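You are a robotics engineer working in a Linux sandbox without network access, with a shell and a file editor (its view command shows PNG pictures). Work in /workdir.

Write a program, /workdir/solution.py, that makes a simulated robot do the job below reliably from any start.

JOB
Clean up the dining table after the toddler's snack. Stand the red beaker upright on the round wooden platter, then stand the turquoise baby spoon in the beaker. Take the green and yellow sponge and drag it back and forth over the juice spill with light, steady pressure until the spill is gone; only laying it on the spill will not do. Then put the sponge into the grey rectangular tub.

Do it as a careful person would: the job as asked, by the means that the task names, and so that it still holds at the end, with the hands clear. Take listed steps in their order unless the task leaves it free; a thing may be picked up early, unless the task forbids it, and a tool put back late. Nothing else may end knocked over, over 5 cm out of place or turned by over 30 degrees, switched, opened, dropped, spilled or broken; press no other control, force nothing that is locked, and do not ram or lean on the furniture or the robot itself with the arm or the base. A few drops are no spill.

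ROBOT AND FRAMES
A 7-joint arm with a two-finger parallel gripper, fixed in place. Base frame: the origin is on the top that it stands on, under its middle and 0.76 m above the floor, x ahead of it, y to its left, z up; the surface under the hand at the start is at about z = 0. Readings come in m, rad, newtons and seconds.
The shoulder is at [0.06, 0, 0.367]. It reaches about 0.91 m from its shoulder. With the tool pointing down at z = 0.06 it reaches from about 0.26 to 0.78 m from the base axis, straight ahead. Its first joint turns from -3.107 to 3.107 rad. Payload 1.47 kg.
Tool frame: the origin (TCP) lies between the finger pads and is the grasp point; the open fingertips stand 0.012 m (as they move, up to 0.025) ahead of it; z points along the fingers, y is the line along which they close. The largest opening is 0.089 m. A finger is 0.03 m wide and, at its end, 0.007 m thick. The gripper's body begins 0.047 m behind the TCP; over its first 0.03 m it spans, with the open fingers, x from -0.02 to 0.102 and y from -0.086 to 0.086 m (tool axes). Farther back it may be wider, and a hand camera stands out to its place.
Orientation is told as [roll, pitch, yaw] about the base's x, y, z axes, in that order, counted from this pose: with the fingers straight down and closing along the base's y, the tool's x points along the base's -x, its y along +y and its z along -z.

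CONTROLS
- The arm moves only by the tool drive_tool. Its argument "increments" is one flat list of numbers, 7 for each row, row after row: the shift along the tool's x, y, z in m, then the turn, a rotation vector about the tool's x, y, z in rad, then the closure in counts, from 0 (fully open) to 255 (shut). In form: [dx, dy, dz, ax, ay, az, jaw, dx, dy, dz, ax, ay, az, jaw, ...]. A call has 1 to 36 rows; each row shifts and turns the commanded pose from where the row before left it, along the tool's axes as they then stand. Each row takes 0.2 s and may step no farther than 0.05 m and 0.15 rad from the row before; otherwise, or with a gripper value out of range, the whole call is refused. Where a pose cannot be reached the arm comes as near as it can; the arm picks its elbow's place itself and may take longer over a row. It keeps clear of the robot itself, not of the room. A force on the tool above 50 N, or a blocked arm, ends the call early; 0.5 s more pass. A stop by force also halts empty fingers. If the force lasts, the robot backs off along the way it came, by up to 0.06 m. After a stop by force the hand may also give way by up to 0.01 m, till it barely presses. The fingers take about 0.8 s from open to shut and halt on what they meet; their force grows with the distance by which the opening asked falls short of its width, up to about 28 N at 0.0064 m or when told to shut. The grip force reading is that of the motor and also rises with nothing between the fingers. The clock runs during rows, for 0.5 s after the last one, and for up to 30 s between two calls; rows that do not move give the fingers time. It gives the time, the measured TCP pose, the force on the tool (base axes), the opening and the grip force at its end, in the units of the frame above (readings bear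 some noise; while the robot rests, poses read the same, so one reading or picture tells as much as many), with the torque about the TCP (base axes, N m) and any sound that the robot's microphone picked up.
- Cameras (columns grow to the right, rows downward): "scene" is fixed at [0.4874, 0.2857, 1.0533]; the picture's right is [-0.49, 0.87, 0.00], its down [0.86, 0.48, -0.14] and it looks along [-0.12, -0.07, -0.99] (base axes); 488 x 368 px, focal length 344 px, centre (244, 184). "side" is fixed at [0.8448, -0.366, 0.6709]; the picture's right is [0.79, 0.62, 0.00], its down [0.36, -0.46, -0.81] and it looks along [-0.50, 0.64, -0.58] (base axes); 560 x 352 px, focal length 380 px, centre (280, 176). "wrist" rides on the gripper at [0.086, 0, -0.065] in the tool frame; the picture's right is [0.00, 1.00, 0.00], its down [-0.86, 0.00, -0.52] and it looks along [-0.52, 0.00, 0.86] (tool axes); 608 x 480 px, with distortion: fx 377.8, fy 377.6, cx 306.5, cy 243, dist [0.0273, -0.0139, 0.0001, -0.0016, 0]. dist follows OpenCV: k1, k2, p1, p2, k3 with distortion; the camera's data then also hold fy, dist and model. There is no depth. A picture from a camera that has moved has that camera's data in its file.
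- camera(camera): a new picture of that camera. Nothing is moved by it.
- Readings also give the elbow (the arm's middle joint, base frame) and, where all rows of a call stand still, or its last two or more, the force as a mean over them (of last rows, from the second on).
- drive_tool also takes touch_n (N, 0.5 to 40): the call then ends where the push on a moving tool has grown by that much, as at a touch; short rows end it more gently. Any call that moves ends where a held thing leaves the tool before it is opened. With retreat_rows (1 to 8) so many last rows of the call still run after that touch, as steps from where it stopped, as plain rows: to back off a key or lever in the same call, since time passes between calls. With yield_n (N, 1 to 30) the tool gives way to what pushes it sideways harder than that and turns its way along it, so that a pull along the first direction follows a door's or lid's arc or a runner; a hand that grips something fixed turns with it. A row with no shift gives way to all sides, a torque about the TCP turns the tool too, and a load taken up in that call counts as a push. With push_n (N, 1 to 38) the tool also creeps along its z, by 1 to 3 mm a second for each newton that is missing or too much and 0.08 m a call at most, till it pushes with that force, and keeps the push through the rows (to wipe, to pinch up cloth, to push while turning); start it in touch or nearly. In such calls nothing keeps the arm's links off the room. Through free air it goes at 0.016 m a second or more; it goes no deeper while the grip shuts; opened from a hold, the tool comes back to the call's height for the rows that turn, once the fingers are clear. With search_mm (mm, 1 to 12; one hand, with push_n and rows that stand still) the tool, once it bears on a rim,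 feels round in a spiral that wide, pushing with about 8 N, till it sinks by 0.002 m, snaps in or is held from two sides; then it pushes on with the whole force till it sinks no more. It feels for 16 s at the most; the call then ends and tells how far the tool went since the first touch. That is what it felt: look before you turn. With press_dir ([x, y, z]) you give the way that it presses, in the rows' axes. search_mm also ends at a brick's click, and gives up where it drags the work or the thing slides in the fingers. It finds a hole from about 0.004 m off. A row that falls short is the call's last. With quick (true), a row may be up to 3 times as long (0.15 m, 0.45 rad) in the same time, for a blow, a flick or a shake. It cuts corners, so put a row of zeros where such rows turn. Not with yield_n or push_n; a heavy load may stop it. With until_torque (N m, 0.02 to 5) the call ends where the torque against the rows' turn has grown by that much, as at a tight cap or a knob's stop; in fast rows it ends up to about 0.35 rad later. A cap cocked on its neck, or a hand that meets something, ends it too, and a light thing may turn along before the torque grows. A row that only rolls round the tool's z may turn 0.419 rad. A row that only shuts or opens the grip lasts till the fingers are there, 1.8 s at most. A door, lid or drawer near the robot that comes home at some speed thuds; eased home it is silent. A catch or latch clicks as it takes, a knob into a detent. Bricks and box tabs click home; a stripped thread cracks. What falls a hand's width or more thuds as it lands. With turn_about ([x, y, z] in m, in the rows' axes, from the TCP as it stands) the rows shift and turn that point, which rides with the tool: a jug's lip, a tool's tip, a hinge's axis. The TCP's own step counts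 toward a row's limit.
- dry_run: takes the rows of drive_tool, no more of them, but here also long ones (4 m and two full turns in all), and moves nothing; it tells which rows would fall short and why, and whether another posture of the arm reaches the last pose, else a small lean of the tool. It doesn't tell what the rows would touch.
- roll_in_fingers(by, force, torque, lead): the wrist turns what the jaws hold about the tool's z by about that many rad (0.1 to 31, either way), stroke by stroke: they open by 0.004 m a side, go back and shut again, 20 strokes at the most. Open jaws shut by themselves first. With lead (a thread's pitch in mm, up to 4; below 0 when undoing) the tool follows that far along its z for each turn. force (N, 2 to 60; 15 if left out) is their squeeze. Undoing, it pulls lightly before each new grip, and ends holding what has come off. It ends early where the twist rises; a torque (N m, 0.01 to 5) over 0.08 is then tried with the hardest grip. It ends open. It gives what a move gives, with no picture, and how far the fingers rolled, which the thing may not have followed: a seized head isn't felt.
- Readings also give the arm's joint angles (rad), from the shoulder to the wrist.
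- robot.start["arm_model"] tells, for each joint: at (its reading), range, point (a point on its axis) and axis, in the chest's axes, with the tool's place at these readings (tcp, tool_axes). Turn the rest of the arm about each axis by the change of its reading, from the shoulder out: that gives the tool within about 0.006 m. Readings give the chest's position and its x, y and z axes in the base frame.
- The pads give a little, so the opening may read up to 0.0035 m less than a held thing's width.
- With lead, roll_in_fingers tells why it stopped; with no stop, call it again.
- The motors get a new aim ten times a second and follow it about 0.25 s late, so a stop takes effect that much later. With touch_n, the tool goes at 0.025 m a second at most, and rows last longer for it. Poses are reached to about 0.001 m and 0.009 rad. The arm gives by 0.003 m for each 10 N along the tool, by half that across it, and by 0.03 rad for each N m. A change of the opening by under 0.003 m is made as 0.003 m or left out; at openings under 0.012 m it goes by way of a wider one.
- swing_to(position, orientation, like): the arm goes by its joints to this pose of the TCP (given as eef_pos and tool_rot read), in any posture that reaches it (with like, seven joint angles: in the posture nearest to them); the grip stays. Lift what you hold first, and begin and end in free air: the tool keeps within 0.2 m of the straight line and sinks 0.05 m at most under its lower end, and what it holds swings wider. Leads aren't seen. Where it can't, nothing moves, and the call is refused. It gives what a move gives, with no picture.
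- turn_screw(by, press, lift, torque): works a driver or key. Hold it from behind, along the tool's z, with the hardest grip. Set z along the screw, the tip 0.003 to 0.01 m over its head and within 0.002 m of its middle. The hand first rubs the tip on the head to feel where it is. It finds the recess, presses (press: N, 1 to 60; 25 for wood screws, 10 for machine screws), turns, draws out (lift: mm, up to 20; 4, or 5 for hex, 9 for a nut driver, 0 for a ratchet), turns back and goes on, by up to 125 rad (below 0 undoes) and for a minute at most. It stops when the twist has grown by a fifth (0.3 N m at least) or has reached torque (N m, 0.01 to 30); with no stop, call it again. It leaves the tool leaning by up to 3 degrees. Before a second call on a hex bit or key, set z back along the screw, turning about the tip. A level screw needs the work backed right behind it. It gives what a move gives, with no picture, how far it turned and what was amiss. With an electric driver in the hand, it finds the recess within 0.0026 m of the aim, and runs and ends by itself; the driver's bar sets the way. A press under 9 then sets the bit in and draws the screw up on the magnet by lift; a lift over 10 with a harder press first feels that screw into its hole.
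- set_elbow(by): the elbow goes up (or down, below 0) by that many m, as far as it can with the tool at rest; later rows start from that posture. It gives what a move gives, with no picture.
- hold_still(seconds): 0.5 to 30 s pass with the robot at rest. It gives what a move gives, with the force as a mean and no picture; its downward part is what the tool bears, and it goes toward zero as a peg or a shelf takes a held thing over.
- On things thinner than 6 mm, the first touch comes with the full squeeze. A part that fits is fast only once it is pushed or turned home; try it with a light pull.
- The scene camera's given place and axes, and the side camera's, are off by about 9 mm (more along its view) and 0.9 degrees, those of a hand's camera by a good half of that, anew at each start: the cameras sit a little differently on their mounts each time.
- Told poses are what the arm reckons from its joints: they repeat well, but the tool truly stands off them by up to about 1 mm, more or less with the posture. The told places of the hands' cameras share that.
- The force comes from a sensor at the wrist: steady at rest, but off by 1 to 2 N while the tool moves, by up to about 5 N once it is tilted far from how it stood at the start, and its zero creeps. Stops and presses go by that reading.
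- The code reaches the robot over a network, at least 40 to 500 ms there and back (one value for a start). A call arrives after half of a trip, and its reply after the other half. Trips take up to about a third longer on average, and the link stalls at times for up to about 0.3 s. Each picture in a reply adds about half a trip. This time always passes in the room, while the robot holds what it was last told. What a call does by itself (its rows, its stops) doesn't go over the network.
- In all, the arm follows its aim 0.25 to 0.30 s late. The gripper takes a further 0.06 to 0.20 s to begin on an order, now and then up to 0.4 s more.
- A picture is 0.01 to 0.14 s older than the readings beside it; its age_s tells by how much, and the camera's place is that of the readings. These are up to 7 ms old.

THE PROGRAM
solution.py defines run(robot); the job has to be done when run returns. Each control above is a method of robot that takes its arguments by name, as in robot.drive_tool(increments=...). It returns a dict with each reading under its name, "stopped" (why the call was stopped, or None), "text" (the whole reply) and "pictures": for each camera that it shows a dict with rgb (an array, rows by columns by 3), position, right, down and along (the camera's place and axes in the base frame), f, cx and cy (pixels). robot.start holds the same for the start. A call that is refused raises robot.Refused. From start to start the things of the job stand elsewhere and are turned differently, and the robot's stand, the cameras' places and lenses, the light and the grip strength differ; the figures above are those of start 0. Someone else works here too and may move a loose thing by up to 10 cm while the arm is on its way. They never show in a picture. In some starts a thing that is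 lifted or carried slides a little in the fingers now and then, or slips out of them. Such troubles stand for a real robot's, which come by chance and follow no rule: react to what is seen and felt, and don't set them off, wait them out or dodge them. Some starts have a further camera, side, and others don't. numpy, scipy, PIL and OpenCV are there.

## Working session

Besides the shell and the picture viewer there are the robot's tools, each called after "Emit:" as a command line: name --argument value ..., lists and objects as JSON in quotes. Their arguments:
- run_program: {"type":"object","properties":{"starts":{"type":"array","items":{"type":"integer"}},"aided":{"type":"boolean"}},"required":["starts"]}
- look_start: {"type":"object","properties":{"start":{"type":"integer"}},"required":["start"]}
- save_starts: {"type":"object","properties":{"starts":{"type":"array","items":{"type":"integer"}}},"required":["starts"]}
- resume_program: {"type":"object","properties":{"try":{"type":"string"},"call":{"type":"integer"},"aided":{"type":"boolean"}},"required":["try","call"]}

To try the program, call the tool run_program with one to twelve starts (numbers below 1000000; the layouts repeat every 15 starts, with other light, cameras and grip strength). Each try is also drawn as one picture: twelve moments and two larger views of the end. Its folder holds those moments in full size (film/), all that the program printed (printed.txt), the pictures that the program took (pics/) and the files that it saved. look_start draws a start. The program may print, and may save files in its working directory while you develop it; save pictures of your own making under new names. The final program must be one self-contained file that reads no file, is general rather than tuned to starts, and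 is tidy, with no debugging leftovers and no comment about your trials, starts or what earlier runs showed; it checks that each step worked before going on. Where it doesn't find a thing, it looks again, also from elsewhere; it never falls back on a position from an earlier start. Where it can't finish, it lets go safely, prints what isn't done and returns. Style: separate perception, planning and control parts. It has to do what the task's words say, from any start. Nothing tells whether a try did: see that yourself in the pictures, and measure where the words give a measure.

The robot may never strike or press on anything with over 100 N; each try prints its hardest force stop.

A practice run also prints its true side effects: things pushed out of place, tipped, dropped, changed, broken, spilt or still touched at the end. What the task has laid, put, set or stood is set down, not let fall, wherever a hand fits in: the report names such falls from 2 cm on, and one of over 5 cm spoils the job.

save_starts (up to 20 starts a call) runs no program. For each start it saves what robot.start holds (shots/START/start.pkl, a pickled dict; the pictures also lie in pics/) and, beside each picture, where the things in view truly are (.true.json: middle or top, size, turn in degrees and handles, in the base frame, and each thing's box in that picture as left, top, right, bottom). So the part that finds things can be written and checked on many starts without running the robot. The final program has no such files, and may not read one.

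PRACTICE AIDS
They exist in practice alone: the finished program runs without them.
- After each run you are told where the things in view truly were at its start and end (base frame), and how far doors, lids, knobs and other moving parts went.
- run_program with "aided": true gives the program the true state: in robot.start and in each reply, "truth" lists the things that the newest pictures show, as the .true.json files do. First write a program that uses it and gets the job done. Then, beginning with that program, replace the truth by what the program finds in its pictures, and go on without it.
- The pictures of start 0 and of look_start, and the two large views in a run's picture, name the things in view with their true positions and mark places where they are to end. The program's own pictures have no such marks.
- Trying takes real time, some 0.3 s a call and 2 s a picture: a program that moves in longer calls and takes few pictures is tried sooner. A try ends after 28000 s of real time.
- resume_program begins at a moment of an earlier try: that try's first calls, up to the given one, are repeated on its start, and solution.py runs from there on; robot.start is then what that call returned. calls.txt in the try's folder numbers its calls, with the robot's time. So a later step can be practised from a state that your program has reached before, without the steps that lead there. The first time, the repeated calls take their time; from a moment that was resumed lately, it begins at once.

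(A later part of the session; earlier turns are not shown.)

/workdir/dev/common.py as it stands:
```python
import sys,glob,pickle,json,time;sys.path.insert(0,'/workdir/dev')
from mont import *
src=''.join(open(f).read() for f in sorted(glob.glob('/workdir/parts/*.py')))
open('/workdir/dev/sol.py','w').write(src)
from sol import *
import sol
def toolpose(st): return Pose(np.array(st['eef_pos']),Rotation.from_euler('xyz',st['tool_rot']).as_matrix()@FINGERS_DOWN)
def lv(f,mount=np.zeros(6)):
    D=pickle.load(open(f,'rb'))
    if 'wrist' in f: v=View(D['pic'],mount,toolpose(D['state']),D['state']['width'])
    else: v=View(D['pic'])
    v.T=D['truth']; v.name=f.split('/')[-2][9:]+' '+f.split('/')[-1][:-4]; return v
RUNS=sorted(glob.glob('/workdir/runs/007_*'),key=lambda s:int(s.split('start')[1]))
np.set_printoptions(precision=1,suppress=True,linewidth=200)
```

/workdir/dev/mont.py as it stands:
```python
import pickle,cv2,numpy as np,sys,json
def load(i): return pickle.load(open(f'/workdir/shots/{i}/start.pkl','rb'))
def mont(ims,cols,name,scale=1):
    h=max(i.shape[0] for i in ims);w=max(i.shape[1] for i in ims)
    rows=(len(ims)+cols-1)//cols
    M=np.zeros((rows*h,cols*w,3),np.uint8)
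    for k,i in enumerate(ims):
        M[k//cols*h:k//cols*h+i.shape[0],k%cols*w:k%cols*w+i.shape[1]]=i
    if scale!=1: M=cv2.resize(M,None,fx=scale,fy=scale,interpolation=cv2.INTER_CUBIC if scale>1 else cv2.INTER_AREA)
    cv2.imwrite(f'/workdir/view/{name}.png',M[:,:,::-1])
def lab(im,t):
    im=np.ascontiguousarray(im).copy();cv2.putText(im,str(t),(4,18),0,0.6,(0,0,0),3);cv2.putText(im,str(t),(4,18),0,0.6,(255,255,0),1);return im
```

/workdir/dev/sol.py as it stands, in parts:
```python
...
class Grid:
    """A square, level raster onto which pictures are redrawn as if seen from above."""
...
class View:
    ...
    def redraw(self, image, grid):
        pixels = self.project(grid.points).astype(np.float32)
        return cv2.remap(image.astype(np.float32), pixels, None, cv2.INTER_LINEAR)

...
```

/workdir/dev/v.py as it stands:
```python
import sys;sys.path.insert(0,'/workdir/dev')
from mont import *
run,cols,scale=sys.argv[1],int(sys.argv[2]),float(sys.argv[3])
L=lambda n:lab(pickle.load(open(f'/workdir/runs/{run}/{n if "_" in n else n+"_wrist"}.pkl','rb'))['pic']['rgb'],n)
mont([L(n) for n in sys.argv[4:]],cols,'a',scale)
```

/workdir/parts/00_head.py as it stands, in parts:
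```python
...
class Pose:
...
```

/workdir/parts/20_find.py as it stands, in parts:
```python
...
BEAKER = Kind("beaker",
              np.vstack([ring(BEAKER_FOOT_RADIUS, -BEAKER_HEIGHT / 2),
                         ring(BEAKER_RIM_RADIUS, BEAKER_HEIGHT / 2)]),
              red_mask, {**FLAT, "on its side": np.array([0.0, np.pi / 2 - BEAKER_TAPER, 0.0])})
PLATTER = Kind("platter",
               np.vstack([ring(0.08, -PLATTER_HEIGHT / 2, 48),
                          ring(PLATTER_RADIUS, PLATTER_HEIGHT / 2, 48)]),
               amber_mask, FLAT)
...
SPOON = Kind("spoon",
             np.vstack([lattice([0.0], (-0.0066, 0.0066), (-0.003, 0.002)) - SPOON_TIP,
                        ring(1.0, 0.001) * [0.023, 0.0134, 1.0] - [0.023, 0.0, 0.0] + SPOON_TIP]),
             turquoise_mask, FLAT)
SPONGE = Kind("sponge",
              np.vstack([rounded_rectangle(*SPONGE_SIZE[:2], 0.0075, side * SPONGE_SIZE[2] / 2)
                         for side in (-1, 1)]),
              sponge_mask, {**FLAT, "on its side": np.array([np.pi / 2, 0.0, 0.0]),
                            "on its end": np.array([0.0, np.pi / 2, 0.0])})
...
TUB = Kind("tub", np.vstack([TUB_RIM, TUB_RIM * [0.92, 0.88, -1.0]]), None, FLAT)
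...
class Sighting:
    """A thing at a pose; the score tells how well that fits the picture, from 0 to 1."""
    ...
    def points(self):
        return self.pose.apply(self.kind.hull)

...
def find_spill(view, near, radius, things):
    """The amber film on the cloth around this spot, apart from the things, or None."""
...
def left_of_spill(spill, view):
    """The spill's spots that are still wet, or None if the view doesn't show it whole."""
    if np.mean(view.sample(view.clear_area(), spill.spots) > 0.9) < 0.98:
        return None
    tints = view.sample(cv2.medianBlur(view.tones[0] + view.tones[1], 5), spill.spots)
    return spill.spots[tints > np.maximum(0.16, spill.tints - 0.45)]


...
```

```bash
cd /workdir; sed -n '/> pick spoon/,$p' runs/012_start4/log.txt | grep -v "= find \|^> locate" | sed 's/ J3\/7//; s/ [0-9.]*s$//' | cut -c1-170
```

```text
> pick spoon
   54 drive 21 t 80.7 [0.6797, -0.1358, 0.1909] F [-0.5, 0.0, -0.9] w 0.0888 0.1 0.1 -0.8 
 = start_best <plan c0.06 [0.679, -0.136, 0.19] tw0.43 lean[0.17, -0.36]>
   55 PIC 18
 = locate <spoon flat [0.6965, -0.1473, 0.003] rv[0, 0, 49] s0.96>
   56 drive 2 t 83 [0.6794, -0.1356, 0.1908] F [-0.6, 0.1, -1.1] w 0.034 0 0.1 -0.8 
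   58 drive 12 t 86.7 [0.6632, -0.1857, 0.0745] F [-1.6, 0.1, -1.6] w 0.034 0.1 0.4 -1.9 
 = start_best <plan c0.02 [0.663, -0.186, 0.029] tw1.16 lean[0.57, -0.25]>
   59 PIC 19
 = follow <spoon flat [0.6967, -0.1467, 0.003] rv[0, 0, 49] s0.96>
   60 drive 1 t 88.2 [0.6632, -0.1857, 0.0745] F [-1.5, 0.2, -1.6] w 0.034 0.1 0.4 -1.9 
   61 drive 8 touch_n=3.0 t 90.6 [0.6639, -0.1844, 0.038] F [-1.5, 0.1, -1.4] w 0.034 0 0.4 -1.9 
   62 PIC 20
 = follow None
   63 drive 2 t 92.3 [0.6629, -0.1848, 0.0732] F [-1.7, 0.3, -1.8] w 0.034 0.1 0.4 -1.9 
! pick the spoon is not where it was
! stand_spoon_in_beaker the spoon is not where it was
> stand_spoon_in_beaker
   64 drive 2 t 94.1 [0.6633, -0.1851, 0.0733] F [-1.6, 0.3, -1.6] w 0.0888 0 0.4 -1.9 
   66 drive 22 t 99.6 [0.2816, -0.319, 0.2369] F [0.3, -0.1, -1.1] w 0.0888 0.1 0.2 -1.0 
 = start_best <plan c0.04 [0.281, -0.319, 0.235] tw0.45 lean[0.17, -0.36]>
   67 PIC 21
 = locate <beaker flat [0.3253, -0.3445, 0.0485] rv[0, 0, 151] s0.97>
 = spoon_stands_in False
> pick spoon
   69 drive 18 t 104.9 [0.672, -0.1276, 0.1903] F [-0.6, -0.1, -0.9] w 0.0888 0 0.3 -0.6 
 = start_best <plan c0.01 [0.673, -0.128, 0.19] tw0.43 lean[0.17, -0.36]>
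   70 PIC 22
   72 drive 6 t 107.7 [0.6755, -0.101, 0.177] F [-1.5, 0.1, -1.6] w 0.0888 0 0.7 -1.3 
 = start_best <plan c0.16 [0.675, -0.101, 0.177] tw0.90 lean[0.47, -0.37]>
   73 PIC 23
 = locate <spoon flat [0.7082, -0.0657, 0.003] rv[0, 0, 37] s0.95>
   74 drive 2 t 110 [0.6753, -0.1009, 0.1767] F [-1.5, -0.1, -1.6] w 0.0344 0.1 0.7 -1.3 
   76 drive 6 t 112.4 [0.6685, -0.0955, 0.0747] F [-1.2, 0.0, -1.2] w 0.0344 0.1 0.7 -1.4 
 = start_best <plan c0.00 [0.668, -0.096, 0.029] tw0.80 lean[0.44, -0.43]>
   77 PIC 24
 = follow <spoon flat [0.7079, -0.0654, 0.003] rv[0, 0, 37] s0.95>
   78 drive 1 t 113.8 [0.6668, -0.0965, 0.0745] F [-1.3, 0.1, -1.5] w 0.0344 0.1 0.7 -1.4 
   79 drive 8 touch_n=3.0 t 116.2 [0.6675, -0.0957, 0.0379] F [-1.3, 0.0, -1.4] w 0.0344 0.1 0.7 -1.4 
   80 PIC 25
 = follow <spoon flat [0.7081, -0.0649, 0.003] rv[0, 0, 37] s0.95>
   81 drive 11 touch_n=2.0 t 118.9 [0.6675, -0.0957, 0.0284] F [-1.8, -0.1, -0.9] w 0.0344 0 0.7 -1.4 stopped in row 7: TOUCH ('stopped in row 7', "the force on the tool 
   82 drive 1 t 119.9 [0.6673, -0.0956, 0.0294] F [-1.4, 0.0, -1.6] w 0.0344 0.1 0.7 -1.4 
   83 drive 2 t 121.5 [0.6673, -0.0957, 0.0294] F [-1.5, 0.0, -1.5] w 0.0124 27.8 0.7 -1.4 
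 = squared_up <spoon flat [0.0262, -0.0, 0.0511] rv[180, -36, 0] s0.95>
   84 PIC 26
 = follow_in_hand <spoon flat [0.0262, 0.0, 0.0511] rv[180, -36, 0] s0.95>
   85 drive 5 t 123.8 [0.667, -0.095, 0.0742] F [-1.2, 0.0, -1.7] w 0.0124 27.8 0.7 -1.3 
   87 drive 26 t 130.3 [0.2949, -0.2436, 0.2283] F [-0.1, -0.4, -0.5] w 0.0124 27.8 0.8 -1.3 
 = start_best <plan c0.07 [0.295, -0.243, 0.229] tw0.69 lean[0.13, -0.15]>
   88 PIC 27
 = follow_in_hand <spoon flat [0.0267, 0.0, 0.05] rv[180, -37, 0] s0.95>
 = locate <beaker flat [0.3251, -0.3447, 0.0485] rv[0, 0, 99] s0.93>
   90 drive 12 t 134.3 [0.3198, -0.3431, 0.2428] F [-0.3, 0.3, 0.3] w 0.0124 27.7 2.0 -0.8 
 = start_best <plan c0.09 [0.32, -0.343, 0.138] tw0.66 lean[-0.39, 0.5]>
   91 PIC 28
 = follow_in_hand <spoon flat [0.0262, -0.0, 0.0499] rv[180, -36, 0] s0.93>
   92 drive 19 touch_n=3.0 t 139.4 [0.3206, -0.3437, 0.151] F [0.0, 0.4, 0.6] w 0.0124 28.1 2.0 -0.9 
   93 drive 13 touch_n=2.0 t 142.3 [0.3202, -0.3433, 0.1341] F [-0.2, 0.1, 0.6] w 0.0124 27.4 2.1 -0.9 stopped in row 11: TOUCH ('stopped in row 11', "the force on the to
   94 PIC 29
 = follow_in_hand None
! stand_spoon_in_beaker the spoon is not in the fingers
> stand_spoon_in_beaker
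   95 drive 2 t 144.8 [0.3201, -0.3434, 0.1341] F [-0.1, 0.2, 0.8] w 0.0888 0 2.1 -0.9 
   97 drive 11 t 148.2 [0.2811, -0.3194, 0.2358] F [0.3, -0.3, -1.1] w 0.0888 0 1.0 -1.3 
 = start_best <plan c0.02 [0.281, -0.32, 0.235] tw0.45 lean[0.17, -0.36]>
   98 PIC 30
 = locate <beaker flat [0.3249, -0.3447, 0.0485] rv[0, 0, 73] s0.97>
 = spoon_stands_in True
> wipe_spill
   100 drive 18 t 153.6 [0.7227, -0.3315, 0.2115] F [-0.3, -0.4, -1.0] w 0.0888 0 2.1 -1.0 
 = start_best <plan c0.01 [0.723, -0.332, 0.212] tw0.43 lean[0.17, -0.36]>
   101 PIC 31
 = locate <tub flat [0.7656, -0.3271, 0.045] rv[0, 0, 49] s1.00>
   102 camera scene
 = find_spill <spill [0.589, -0.248, 0.0] n728>
   104 drive 10 t 157.8 [0.537, -0.2461, 0.187] F [-0.4, -0.1, -0.9] w 0.0888 0 1.9 -1.4 
 = start_best <plan c0.01 [0.538, -0.246, 0.187] tw0.44 lean[0.17, -0.36]>
   105 PIC 32
 = find_spill <spill [0.604, -0.254, 0.0] n892>
> pick sponge
   106 drive 8 t 161.5 [0.4418, -0.1818, 0.3] F [0.2, -0.4, -0.3] w 0.0888 0.1 1.3 -0.6 
   107 swing 0 t 165.1 [0.442, -0.1813, 0.3002] F [0.1, -0.4, 0.2] w 0.0888 0.1 -0.0 -0.0 
   109 drive 17 t 169.7 [0.3476, -0.0103, 0.2024] F [-0.9, -0.2, -0.4] w 0.0888 0.1 -0.3 -1.9 
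 = start_best <plan c0.05 [0.347, -0.011, 0.203] tw1.37 lean[0.39, -0.08]>
   110 PIC 33
 = locate <sponge flat [0.3571, 0.0473, 0.016] rv[0, 0, 103] s0.98>
   112 drive 10 t 173.4 [0.3597, 0.0313, 0.0754] F [-0.7, -0.5, 0.0] w 0.0888 0 -0.2 -2.5 
 = start_best <plan c0.08 [0.358, 0.044, 0.031] tw1.68 lean[0.25, 0.03]>
   113 PIC 34
 = follow <sponge flat [0.3567, 0.0473, 0.016] rv[0, 0, 102] s0.99>
   114 drive 1 t 174.9 [0.3605, 0.0323, 0.0756] F [-0.7, -0.3, 0.2] w 0.0888 0.1 -0.2 -2.5 
   115 drive 10 touch_n=3.0 t 177.7 [0.358, 0.0428, 0.0313] F [-0.3, -0.4, 0.0] w 0.0888 0.1 -0.0 -2.8 
   116 PIC 35
 = follow <sponge flat [0.3566, 0.0469, 0.016] rv[0, 0, 102] s0.98>
   117 drive 2 t 180.8 [0.3589, 0.0435, 0.0322] F [-0.6, -0.9, 3.6] w 0.0496 6.7 -0.0 -2.7 
 = squared_up <sponge flat [0.0003, -0.0, 0.0159] rv[-180, -14, 0] s0.98>
   118 PIC 36
 = follow_in_hand <sponge flat [0.0003, 0.0, 0.0159] rv[-180, -14, 0] s0.98>
   119 drive 5 t 183 [0.3588, 0.0327, 0.075] F [-0.2, 0.1, 0.3] w 0.0492 5.2 -0.2 -2.5 
   121 drive 36 t 191.4 [0.562, -0.2062, 0.0732] F [0.6, -0.4, -0.2] w 0.0492 5.7 -0.8 0.3 
   122 drive 2 t 192.6 [0.5674, -0.2129, 0.072] F [0.7, -0.1, -0.3] w 0.0492 5.5 -0.9 0.4 
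 = start_best <plan c0.48 [0.567, -0.213, 0.031] tw-0.91 lean[-0.2, -0.15]>
   123 PIC 37
 = follow_in_hand <sponge flat [-0.0005, 0.0, 0.02] rv[-180, -13, 0] s0.96>
   124 drive 6 touch_n=3.0 t 195.1 [0.5678, -0.2128, 0.0436] F [0.6, -0.1, -0.3] w 0.0492 5.6 -0.8 0.4 
   125 drive 13 touch_n=2.0 t 197.3 [0.5681, -0.2129, 0.0361] F [0.7, -0.3, 1.0] w 0.0492 6.3 -0.8 0.4 stopped in row 7: TOUCH ('stopped in row 7', "the force on the tool
   126 drive 19 push_n=4.0 t 201.9 [0.5672, -0.2155, 0.0328] F [1.6, -2.9, 3.5] w 0.0496 6.4 -0.8 0.4 
   127 drive 21 push_n=4.0 t 207 [0.5921, -0.2062, 0.0327] F [1.2, -2.7, 3.5] w 0.0496 6.9 -0.7 0.5 
   128 drive 21 push_n=4.0 t 212 [0.616, -0.2002, 0.0323] F [1.7, -3.0, 4.1] w 0.0496 7 -0.7 0.6 
   129 drive 2 t 213.2 [0.6149, -0.1961, 0.0694] F [0.4, -0.2, -0.4] w 0.0492 5.5 -0.8 0.6 
   130 PIC 38
 = follow_in_hand <sponge flat [-0.0002, 0.0, 0.0202] rv[-180, -13, 0] s0.96>
   132 drive 10 t 216.9 [0.5777, -0.1793, 0.2193] F [0.4, -0.2, -0.1] w 0.0492 5.8 -1.1 0.6 
 = start_best <plan c0.02 [0.578, -0.178, 0.219] tw-0.91 lean[-0.16, -0.12]>
   133 PIC 39
 = follow_in_hand <sponge flat [-0.0006, 0.0, 0.0205] rv[-180, -14, 0] s0.96>
 = left_of_spill n4
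   135 drive 8 t 220 [0.5801, -0.1896, 0.0759] F [0.7, -0.2, -0.2] w 0.0492 5.7 -0.8 0.5 
 = start_best <plan c0.03 [0.58, -0.19, 0.036] tw-0.96 lean[-0.2, -0.14]>
   136 PIC 40
 = follow_in_hand <sponge flat [-0.0007, 0.0, 0.0203] rv[-180, -14, 0] s0.96>
   137 drive 6 touch_n=3.0 t 222.5 [0.5805, -0.19, 0.0478] F [0.8, -0.2, -0.3] w 0.0492 6 -0.7 0.5 
   138 drive 12 touch_n=2.0 t 225 [0.5811, -0.1898, 0.0358] F [0.5, 0.1, 1.0] w 0.0492 6.7 -0.7 0.5 stopped in row 8: TOUCH ('stopped in row 8', "the force on the tool ch
   139 drive 15 push_n=4.0 t 228.8 [0.5803, -0.192, 0.0329] F [1.3, -2.5, 3.4] w 0.0496 6.8 -0.7 0.5 
   140 drive 2 t 230 [0.5793, -0.1898, 0.0706] F [0.7, -0.1, -0.2] w 0.0492 5.8 -0.8 0.6 
   141 PIC 41
 = follow_in_hand <sponge flat [-0.0001, 0.0, 0.02] rv[-180, -13, 0] s0.96>
   143 drive 8 t 233.3 [0.5776, -0.178, 0.2187] F [0.7, -0.3, -0.3] w 0.0492 5.7 -1.1 0.6 
 = start_best <plan c0.02 [0.578, -0.178, 0.219] tw-0.91 lean[-0.16, -0.12]>
   144 PIC 42
 = follow_in_hand <sponge flat [-0.0007, 0.0, 0.0204] rv[-180, -14, 0] s0.96>
 = left_of_spill n4
   146 drive 8 t 236.5 [0.5792, -0.19, 0.0763] F [0.9, -0.1, -0.2] w 0.0492 6 -0.8 0.6 
 = start_best <plan c0.03 [0.58, -0.19, 0.036] tw-0.96 lean[-0.2, -0.14]>
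   147 PIC 43
 = follow_in_hand <sponge flat [-0.0007, 0.0, 0.0203] rv[-180, -14, 0] s0.96>
   148 drive 6 touch_n=3.0 t 239 [0.581, -0.1894, 0.0473] F [0.8, -0.1, -0.3] w 0.0492 5.7 -0.7 0.6 
   149 drive 12 touch_n=2.0 t 241.5 [0.5808, -0.1894, 0.036] F [0.8, 0.0, 0.7] w 0.0492 5.5 -0.7 0.5 stopped in row 9: TOUCH ('stopped in row 9', "the force on the tool c
   150 drive 15 push_n=4.0 t 245.4 [0.5801, -0.1927, 0.0332] F [1.3, -2.3, 3.2] w 0.0496 6.8 -0.7 0.6 
   151 drive 2 t 246.6 [0.5795, -0.1906, 0.071] F [0.8, -0.2, -0.2] w 0.0492 5.8 -0.8 0.6 
   152 PIC 44
 = follow_in_hand <sponge flat [-0.0, 0.0, 0.0199] rv[-180, -14, 0] s0.96>
   154 drive 8 t 249.9 [0.5782, -0.1794, 0.2198] F [0.7, -0.2, -0.2] w 0.0492 5.5 -1.1 0.6 
 = start_best <plan c0.02 [0.578, -0.178, 0.219] tw-0.91 lean[-0.16, -0.12]>
   155 PIC 45
 = follow_in_hand <sponge flat [-0.0006, 0.0, 0.0205] rv[-180, -14, 0] s0.97>
 = left_of_spill n3
> put_sponge_in_tub
> put_aside
   157 drive 14 t 254.5 [0.464, -0.0777, 0.0761] F [1.0, 0.1, -0.4] w 0.0492 5.8 -0.7 0.4 
 = start_best <plan c0.01 [0.464, -0.078, 0.036] tw-0.86 lean[-0.18, -0.16]>
   158 PIC 46
 = follow_in_hand <sponge flat [-0.0005, 0.0, 0.0209] rv[-180, -14, 0] s0.96>
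   159 drive 6 touch_n=3.0 t 256.9 [0.4639, -0.0778, 0.048] F [0.5, 0.0, -0.3] w 0.0492 5.7 -0.5 0.4 
   160 drive 12 touch_n=2.0 t 259.4 [0.4644, -0.0772, 0.0359] F [0.5, 0.0, 0.8] w 0.0492 5.9 -0.5 0.4 stopped in row 8: TOUCH ('stopped in row 8', "the force on the tool 
> let_go
   161 drive 2 t 261.2 [0.4637, -0.0779, 0.0359] F [0.8, 0.0, -0.2] w 0.0888 0.1 -0.5 0.4 
   162 drive 4 t 262.8 [0.4632, -0.0776, 0.0959] F [0.8, -0.3, -0.5] w 0.0888 0 -0.8 0.5 
   164 drive 20 t 268 [0.7181, -0.3065, 0.2114] F [0.3, 0.3, -1.2] w 0.0888 0 -0.6 -0.4 
 = start_best <plan c0.03 [0.719, -0.306, 0.212] tw0.00 lean[0.0, -0.4]>
   165 PIC 47
 = locate <tub flat [0.7655, -0.327, 0.045] rv[0, 0, 49] s1.00>
 = sponge_lies_in False
> pick sponge
   167 drive 16 t 273 [0.4156, -0.0722, 0.2029] F [0.3, -0.4, -0.9] w 0.0888 0.2 -0.6 0.5 
 = start_best <plan c0.01 [0.416, -0.071, 0.202] tw0.00 lean[0.0, -0.4]>
   168 PIC 48
 = locate <sponge flat [0.4654, -0.0803, 0.016] rv[0, 0, 119] s0.99>
   170 drive 25 t 279.8 [0.5098, -0.1577, 0.0755] F [-1.1, 0.4, -0.1] w 0.0888 0 -2.1 -2.2 
 = start_best <plan c0.17 [0.484, -0.114, 0.031] tw2.42 lean[0.56, 0.64]>
   171 PIC 49
 = follow <sponge flat [0.4659, -0.0808, 0.016] rv[0, 0, 119] s0.98>
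   172 drive 1 t 281.3 [0.51, -0.1599, 0.0762] F [-1.2, 0.3, -0.3] w 0.0888 0 -2.1 -2.2 
   173 drive 14 touch_n=3.0 t 284.9 [0.4846, -0.1154, 0.0304] F [-1.1, 0.4, -0.2] w 0.0888 0 -2.1 -2.2 
   174 PIC 50
 = follow <sponge flat [0.4651, -0.0804, 0.016] rv[0, 0, 119] s0.97>
   175 drive 2 t 287.2 [0.4852, -0.1158, 0.0312] F [-0.6, -0.8, 2.0] w 0.0496 4 -2.1 -2.1 
 = squared_up <sponge flat [0.0156, 0.0, 0.0397] rv[-180, -49, 0] s0.97>
   176 PIC 51
 = follow_in_hand <sponge flat [0.0156, 0.0, 0.0397] rv[-180, -49, 0] s0.94>
   177 drive 7 t 289.8 [0.5094, -0.1588, 0.0763] F [-1.0, 0.6, -0.7] w 0.0492 3.3 -2.1 -2.2 
   179 drive 25 t 296.1 [0.7447, -0.3279, 0.2062] F [0.6, -0.2, -0.7] w 0.0492 3 -2.4 -0.8 
 = start_best <plan c1.38 [0.745, -0.328, 0.118] tw1.29 lean[-0.14, -0.35]>
   180 PIC 52
 = follow_in_hand <sponge flat [0.0145, 0.0, 0.0419] rv[-180, -51, 0] s0.94>
   181 PIC 53
 = follow_in_hand <sponge flat [0.0146, 0.0, 0.0419] rv[-180, -51, 0] s0.94>
 = follow <tub flat [0.7658, -0.3256, 0.045] rv[0, 0, 49] s1.00>
   182 drive 18 touch_n=2.0 t 301.5 [0.7453, -0.3279, 0.1179] F [0.5, -0.4, -0.8] w 0.0492 3 -2.5 -0.8 
   183 PIC 54
 = follow_in_hand <sponge flat [0.0152, 0.0, 0.0415] rv[-180, -51, 0] s0.94>
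 = follow <tub flat [0.7636, -0.3296, 0.045] rv[0, 0, 49] s0.80>
> let_go
   184 drive 2 t 303.6 [0.7451, -0.3279, 0.1177] F [0.7, -0.5, -0.3] w 0.072 0 -2.5 -0.8 
   185 drive 5 t 305.4 [0.7451, -0.3278, 0.1869] F [0.8, -0.3, -0.4] w 0.072 0.1 -2.4 -0.8 
   186 drive 2 t 307 [0.745, -0.3281, 0.1869] F [0.8, -0.4, -0.5] w 0.0888 0 -2.4 -0.8 
   188 drive 10 t 310.2 [0.7138, -0.3249, 0.2122] F [-0.1, -0.4, -1.1] w 0.0888 0 -2.3 -0.1 
 = start_best <plan c0.03 [0.714, -0.325, 0.212] tw0.43 lean[0.17, -0.36]>
   189 PIC 55
 = locate <tub flat [0.7578, -0.3212, 0.045] rv[0, 0, 47] s1.00>
 = sponge_lies_in True
> withdraw
   190 drive 14 t 314.5 [0.4413, -0.1819, 0.3] F [0.3, -0.4, 0.2] w 0.0888 0 -2.0 -0.2 
   191 swing 0 t 317.8 [0.441, -0.1818, 0.3004] F [0.2, -0.4, 0.2] w 0.0888 0 -0.1 0.0 
```

View /workdir/runs/012_start4/film.png

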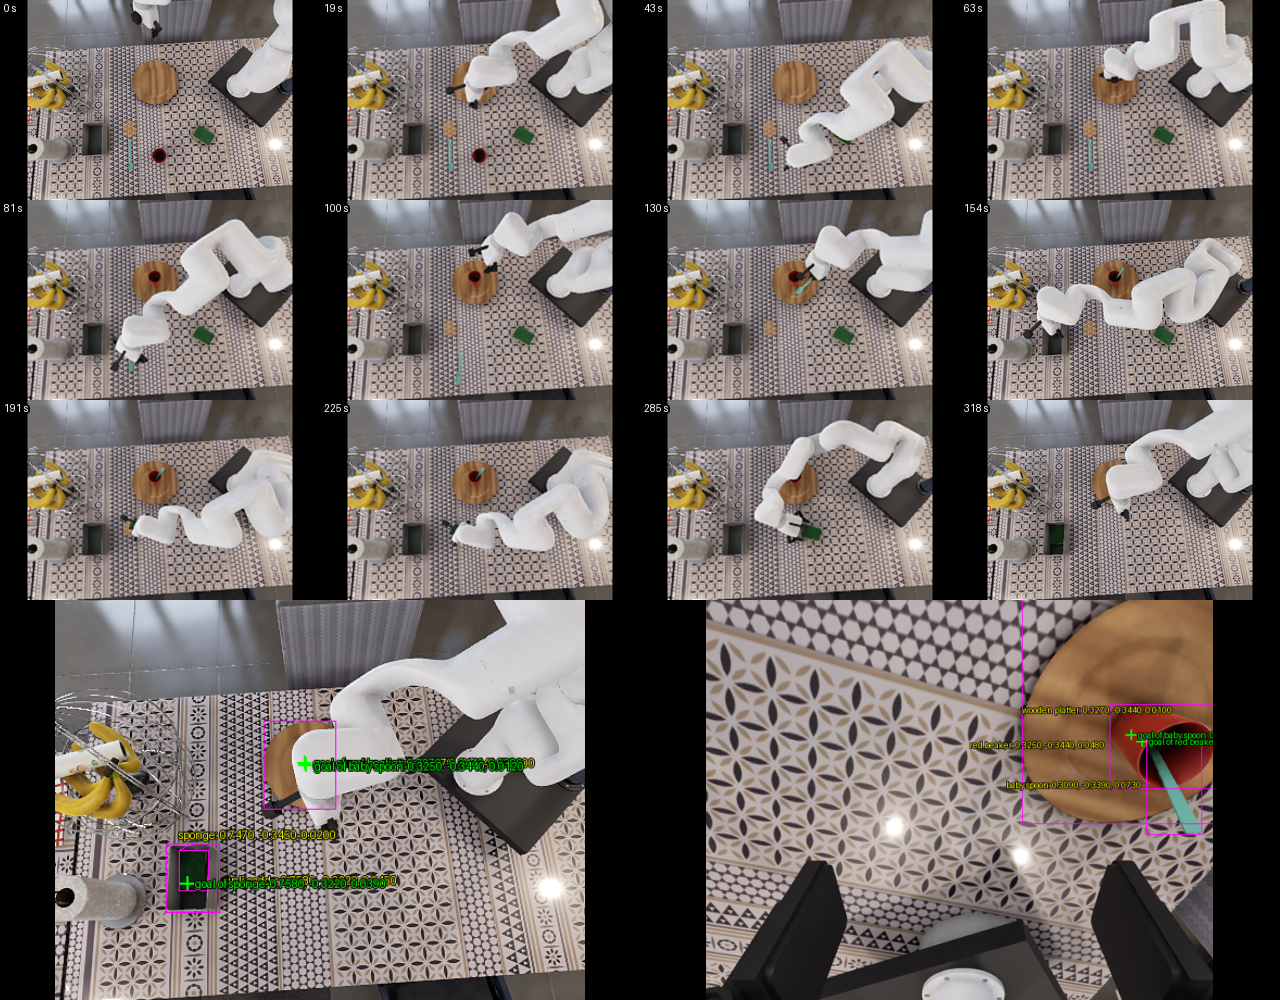

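```bash
cd /workdir; ls -l --time-style=full-iso runs/012_start4 | awk '{print $7,$9}' | cut -c1-8,19-22 | tr '\n' ' ' | cut -c1-900; echo; ls -l --time-style=full-iso runs/011_start4/{solution.py,log.txt} parts/40* runs/007_start{0,1,2,14}/{solution.py,film.png}| awk '{print $7,$9}'; python dev/v.py 012_start4 4 0.7 28 29 30 32 39 45 49 50 51 52 54 55
```

```text
  22:47:28 01_ 22:47:36 02_ 22:47:42 03_ 22:47:51 04_ 22:47:59 05_ 22:48:10 06_ 22:48:20 07_ 22:48:32 08_ 22:48:41 09_ 22:48:48 10_ 22:49:09 11_ 22:49:15 12_ 22:49:17 13_ 22:49:29 14_ 22:49:43 15_ 22:49:49 16_ 22:49:54 17_ 22:50:06 18_ 22:50:20 19_ 22:50:30 20_ 22:50:52 21_ 22:51:04 22_ 22:51:11 23_ 22:51:23 24_ 22:51:32 25_ 22:51:45 26_ 22:52:11 27_ 22:52:24 28_ 22:52:47 29_ 22:52:59 30_ 22:53:09 31_ 22:53:19 32_ 22:53:41 33_ 22:53:49 34_ 22:53:59 35_ 22:54:20 36_ 22:56:00 37_ 22:58:17 38_ 22:58:43 39_ 22:59:06 40_ 23:00:12 41_ 23:00:35 42_ 23:00:56 43_ 23:02:12 44_ 23:02:40 45_ 23:03:16 46_ 23:04:08 47_ 23:04:17 48_ 23:04:29 49_ 23:04:37 50_ 23:04:50 51_ 23:05:51 52_ 23:05:56 53_ 23:06:31 54_ 23:06:56 55_ 00:00:00 cal 23:07:25 fil 00:00:00 fil 23:07:07 log 23:06:56 pic 23:07:07 pri 22:47:04 sol 

22:07:34.018198990 parts/40_control.py
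00:00:00.000000000 runs/007_start0/film.png
21:30:59.681957113 runs/007_start0/solution.py
00:00:00.000000000 runs/007_start1/film.png
21:31:57.406461832 runs/007_start1/solution.py
00:00:00.000000000 runs/007_start14/film.png
21:31:55.257788450 runs/007_start14/solution.py
00:00:00.000000000 runs/007_start2/film.png
21:31:23.579928108 runs/007_start2/solution.py
22:44:31.639340450 runs/011_start4/log.txt
22:08:21.381794997 runs/011_start4/solution.py
```

View /workdir/view/a.png

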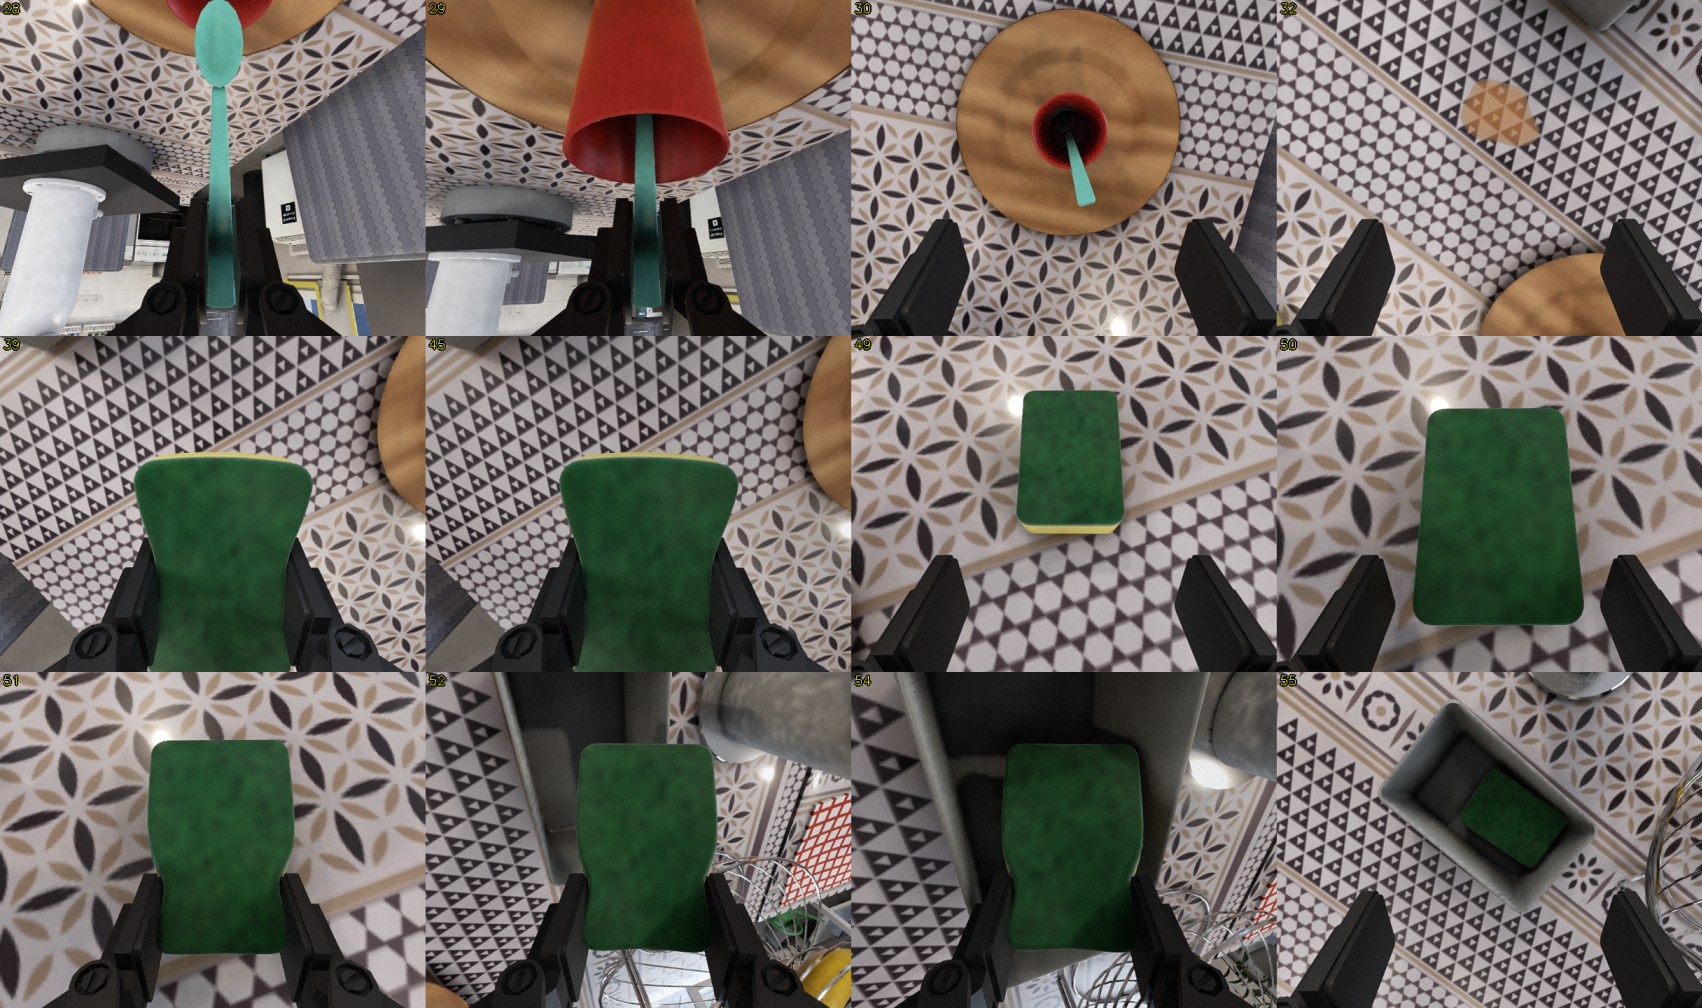

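```bash
cd /workdir/dev && cat >> common.py <<'E'
KINDS={k.name:k for k in (BEAKER,PLATTER,SPOON,SPONGE,TUB)}
def lw(run,n):
    f=f'/workdir/runs/{run}/{n:02d}_wrist.pkl'; D=pickle.load(open(f,'rb')); v=lv(f,D['mount']); h=D['held']
    v.held=h and Sighting(KINDS[h[0]],Pose(h[1],h[2]),h[3]); v.state=D['state']
    v.things={KINDS[k]:Sighting(KINDS[k],Pose(t[0],t[1]),t[2]) for k,t in D['things'].items()}; return v
E
cat > g.py <<'E'
from common import *
g=Grid(np.array([0.604,-0.254,0]),0.08,0.0005)
ims=[]
for run,n in (('011_start4',7),('012_start4',2),('012_start4',7),('012_start4',18),('012_start4',22),('012_start4',31),('012_start4',32),('012_start4',39),('012_start4',45),('012_start4',55)):
    v=lw(run,n); ims.append(lab(v.redraw(v.rgb,g).astype(np.uint8),n))
mont(ims,5,'a')
v=lw('012_start4',32); s=find_spill(v,g.points[160,160],.2,[]); v=lw('012_start4',39); l=left_of_spill(s,v); print(l*1000,[s.tints[(s.spots==x).all(1)]*100 for x in l])
E
python g.py
```

```text
[[ 586. -226.    0.]
 [ 586. -224.    0.]
 [ 594. -218.    0.]] [array([48.3], dtype=float32), array([35.7], dtype=float32), array([44.], dtype=float32)]
```

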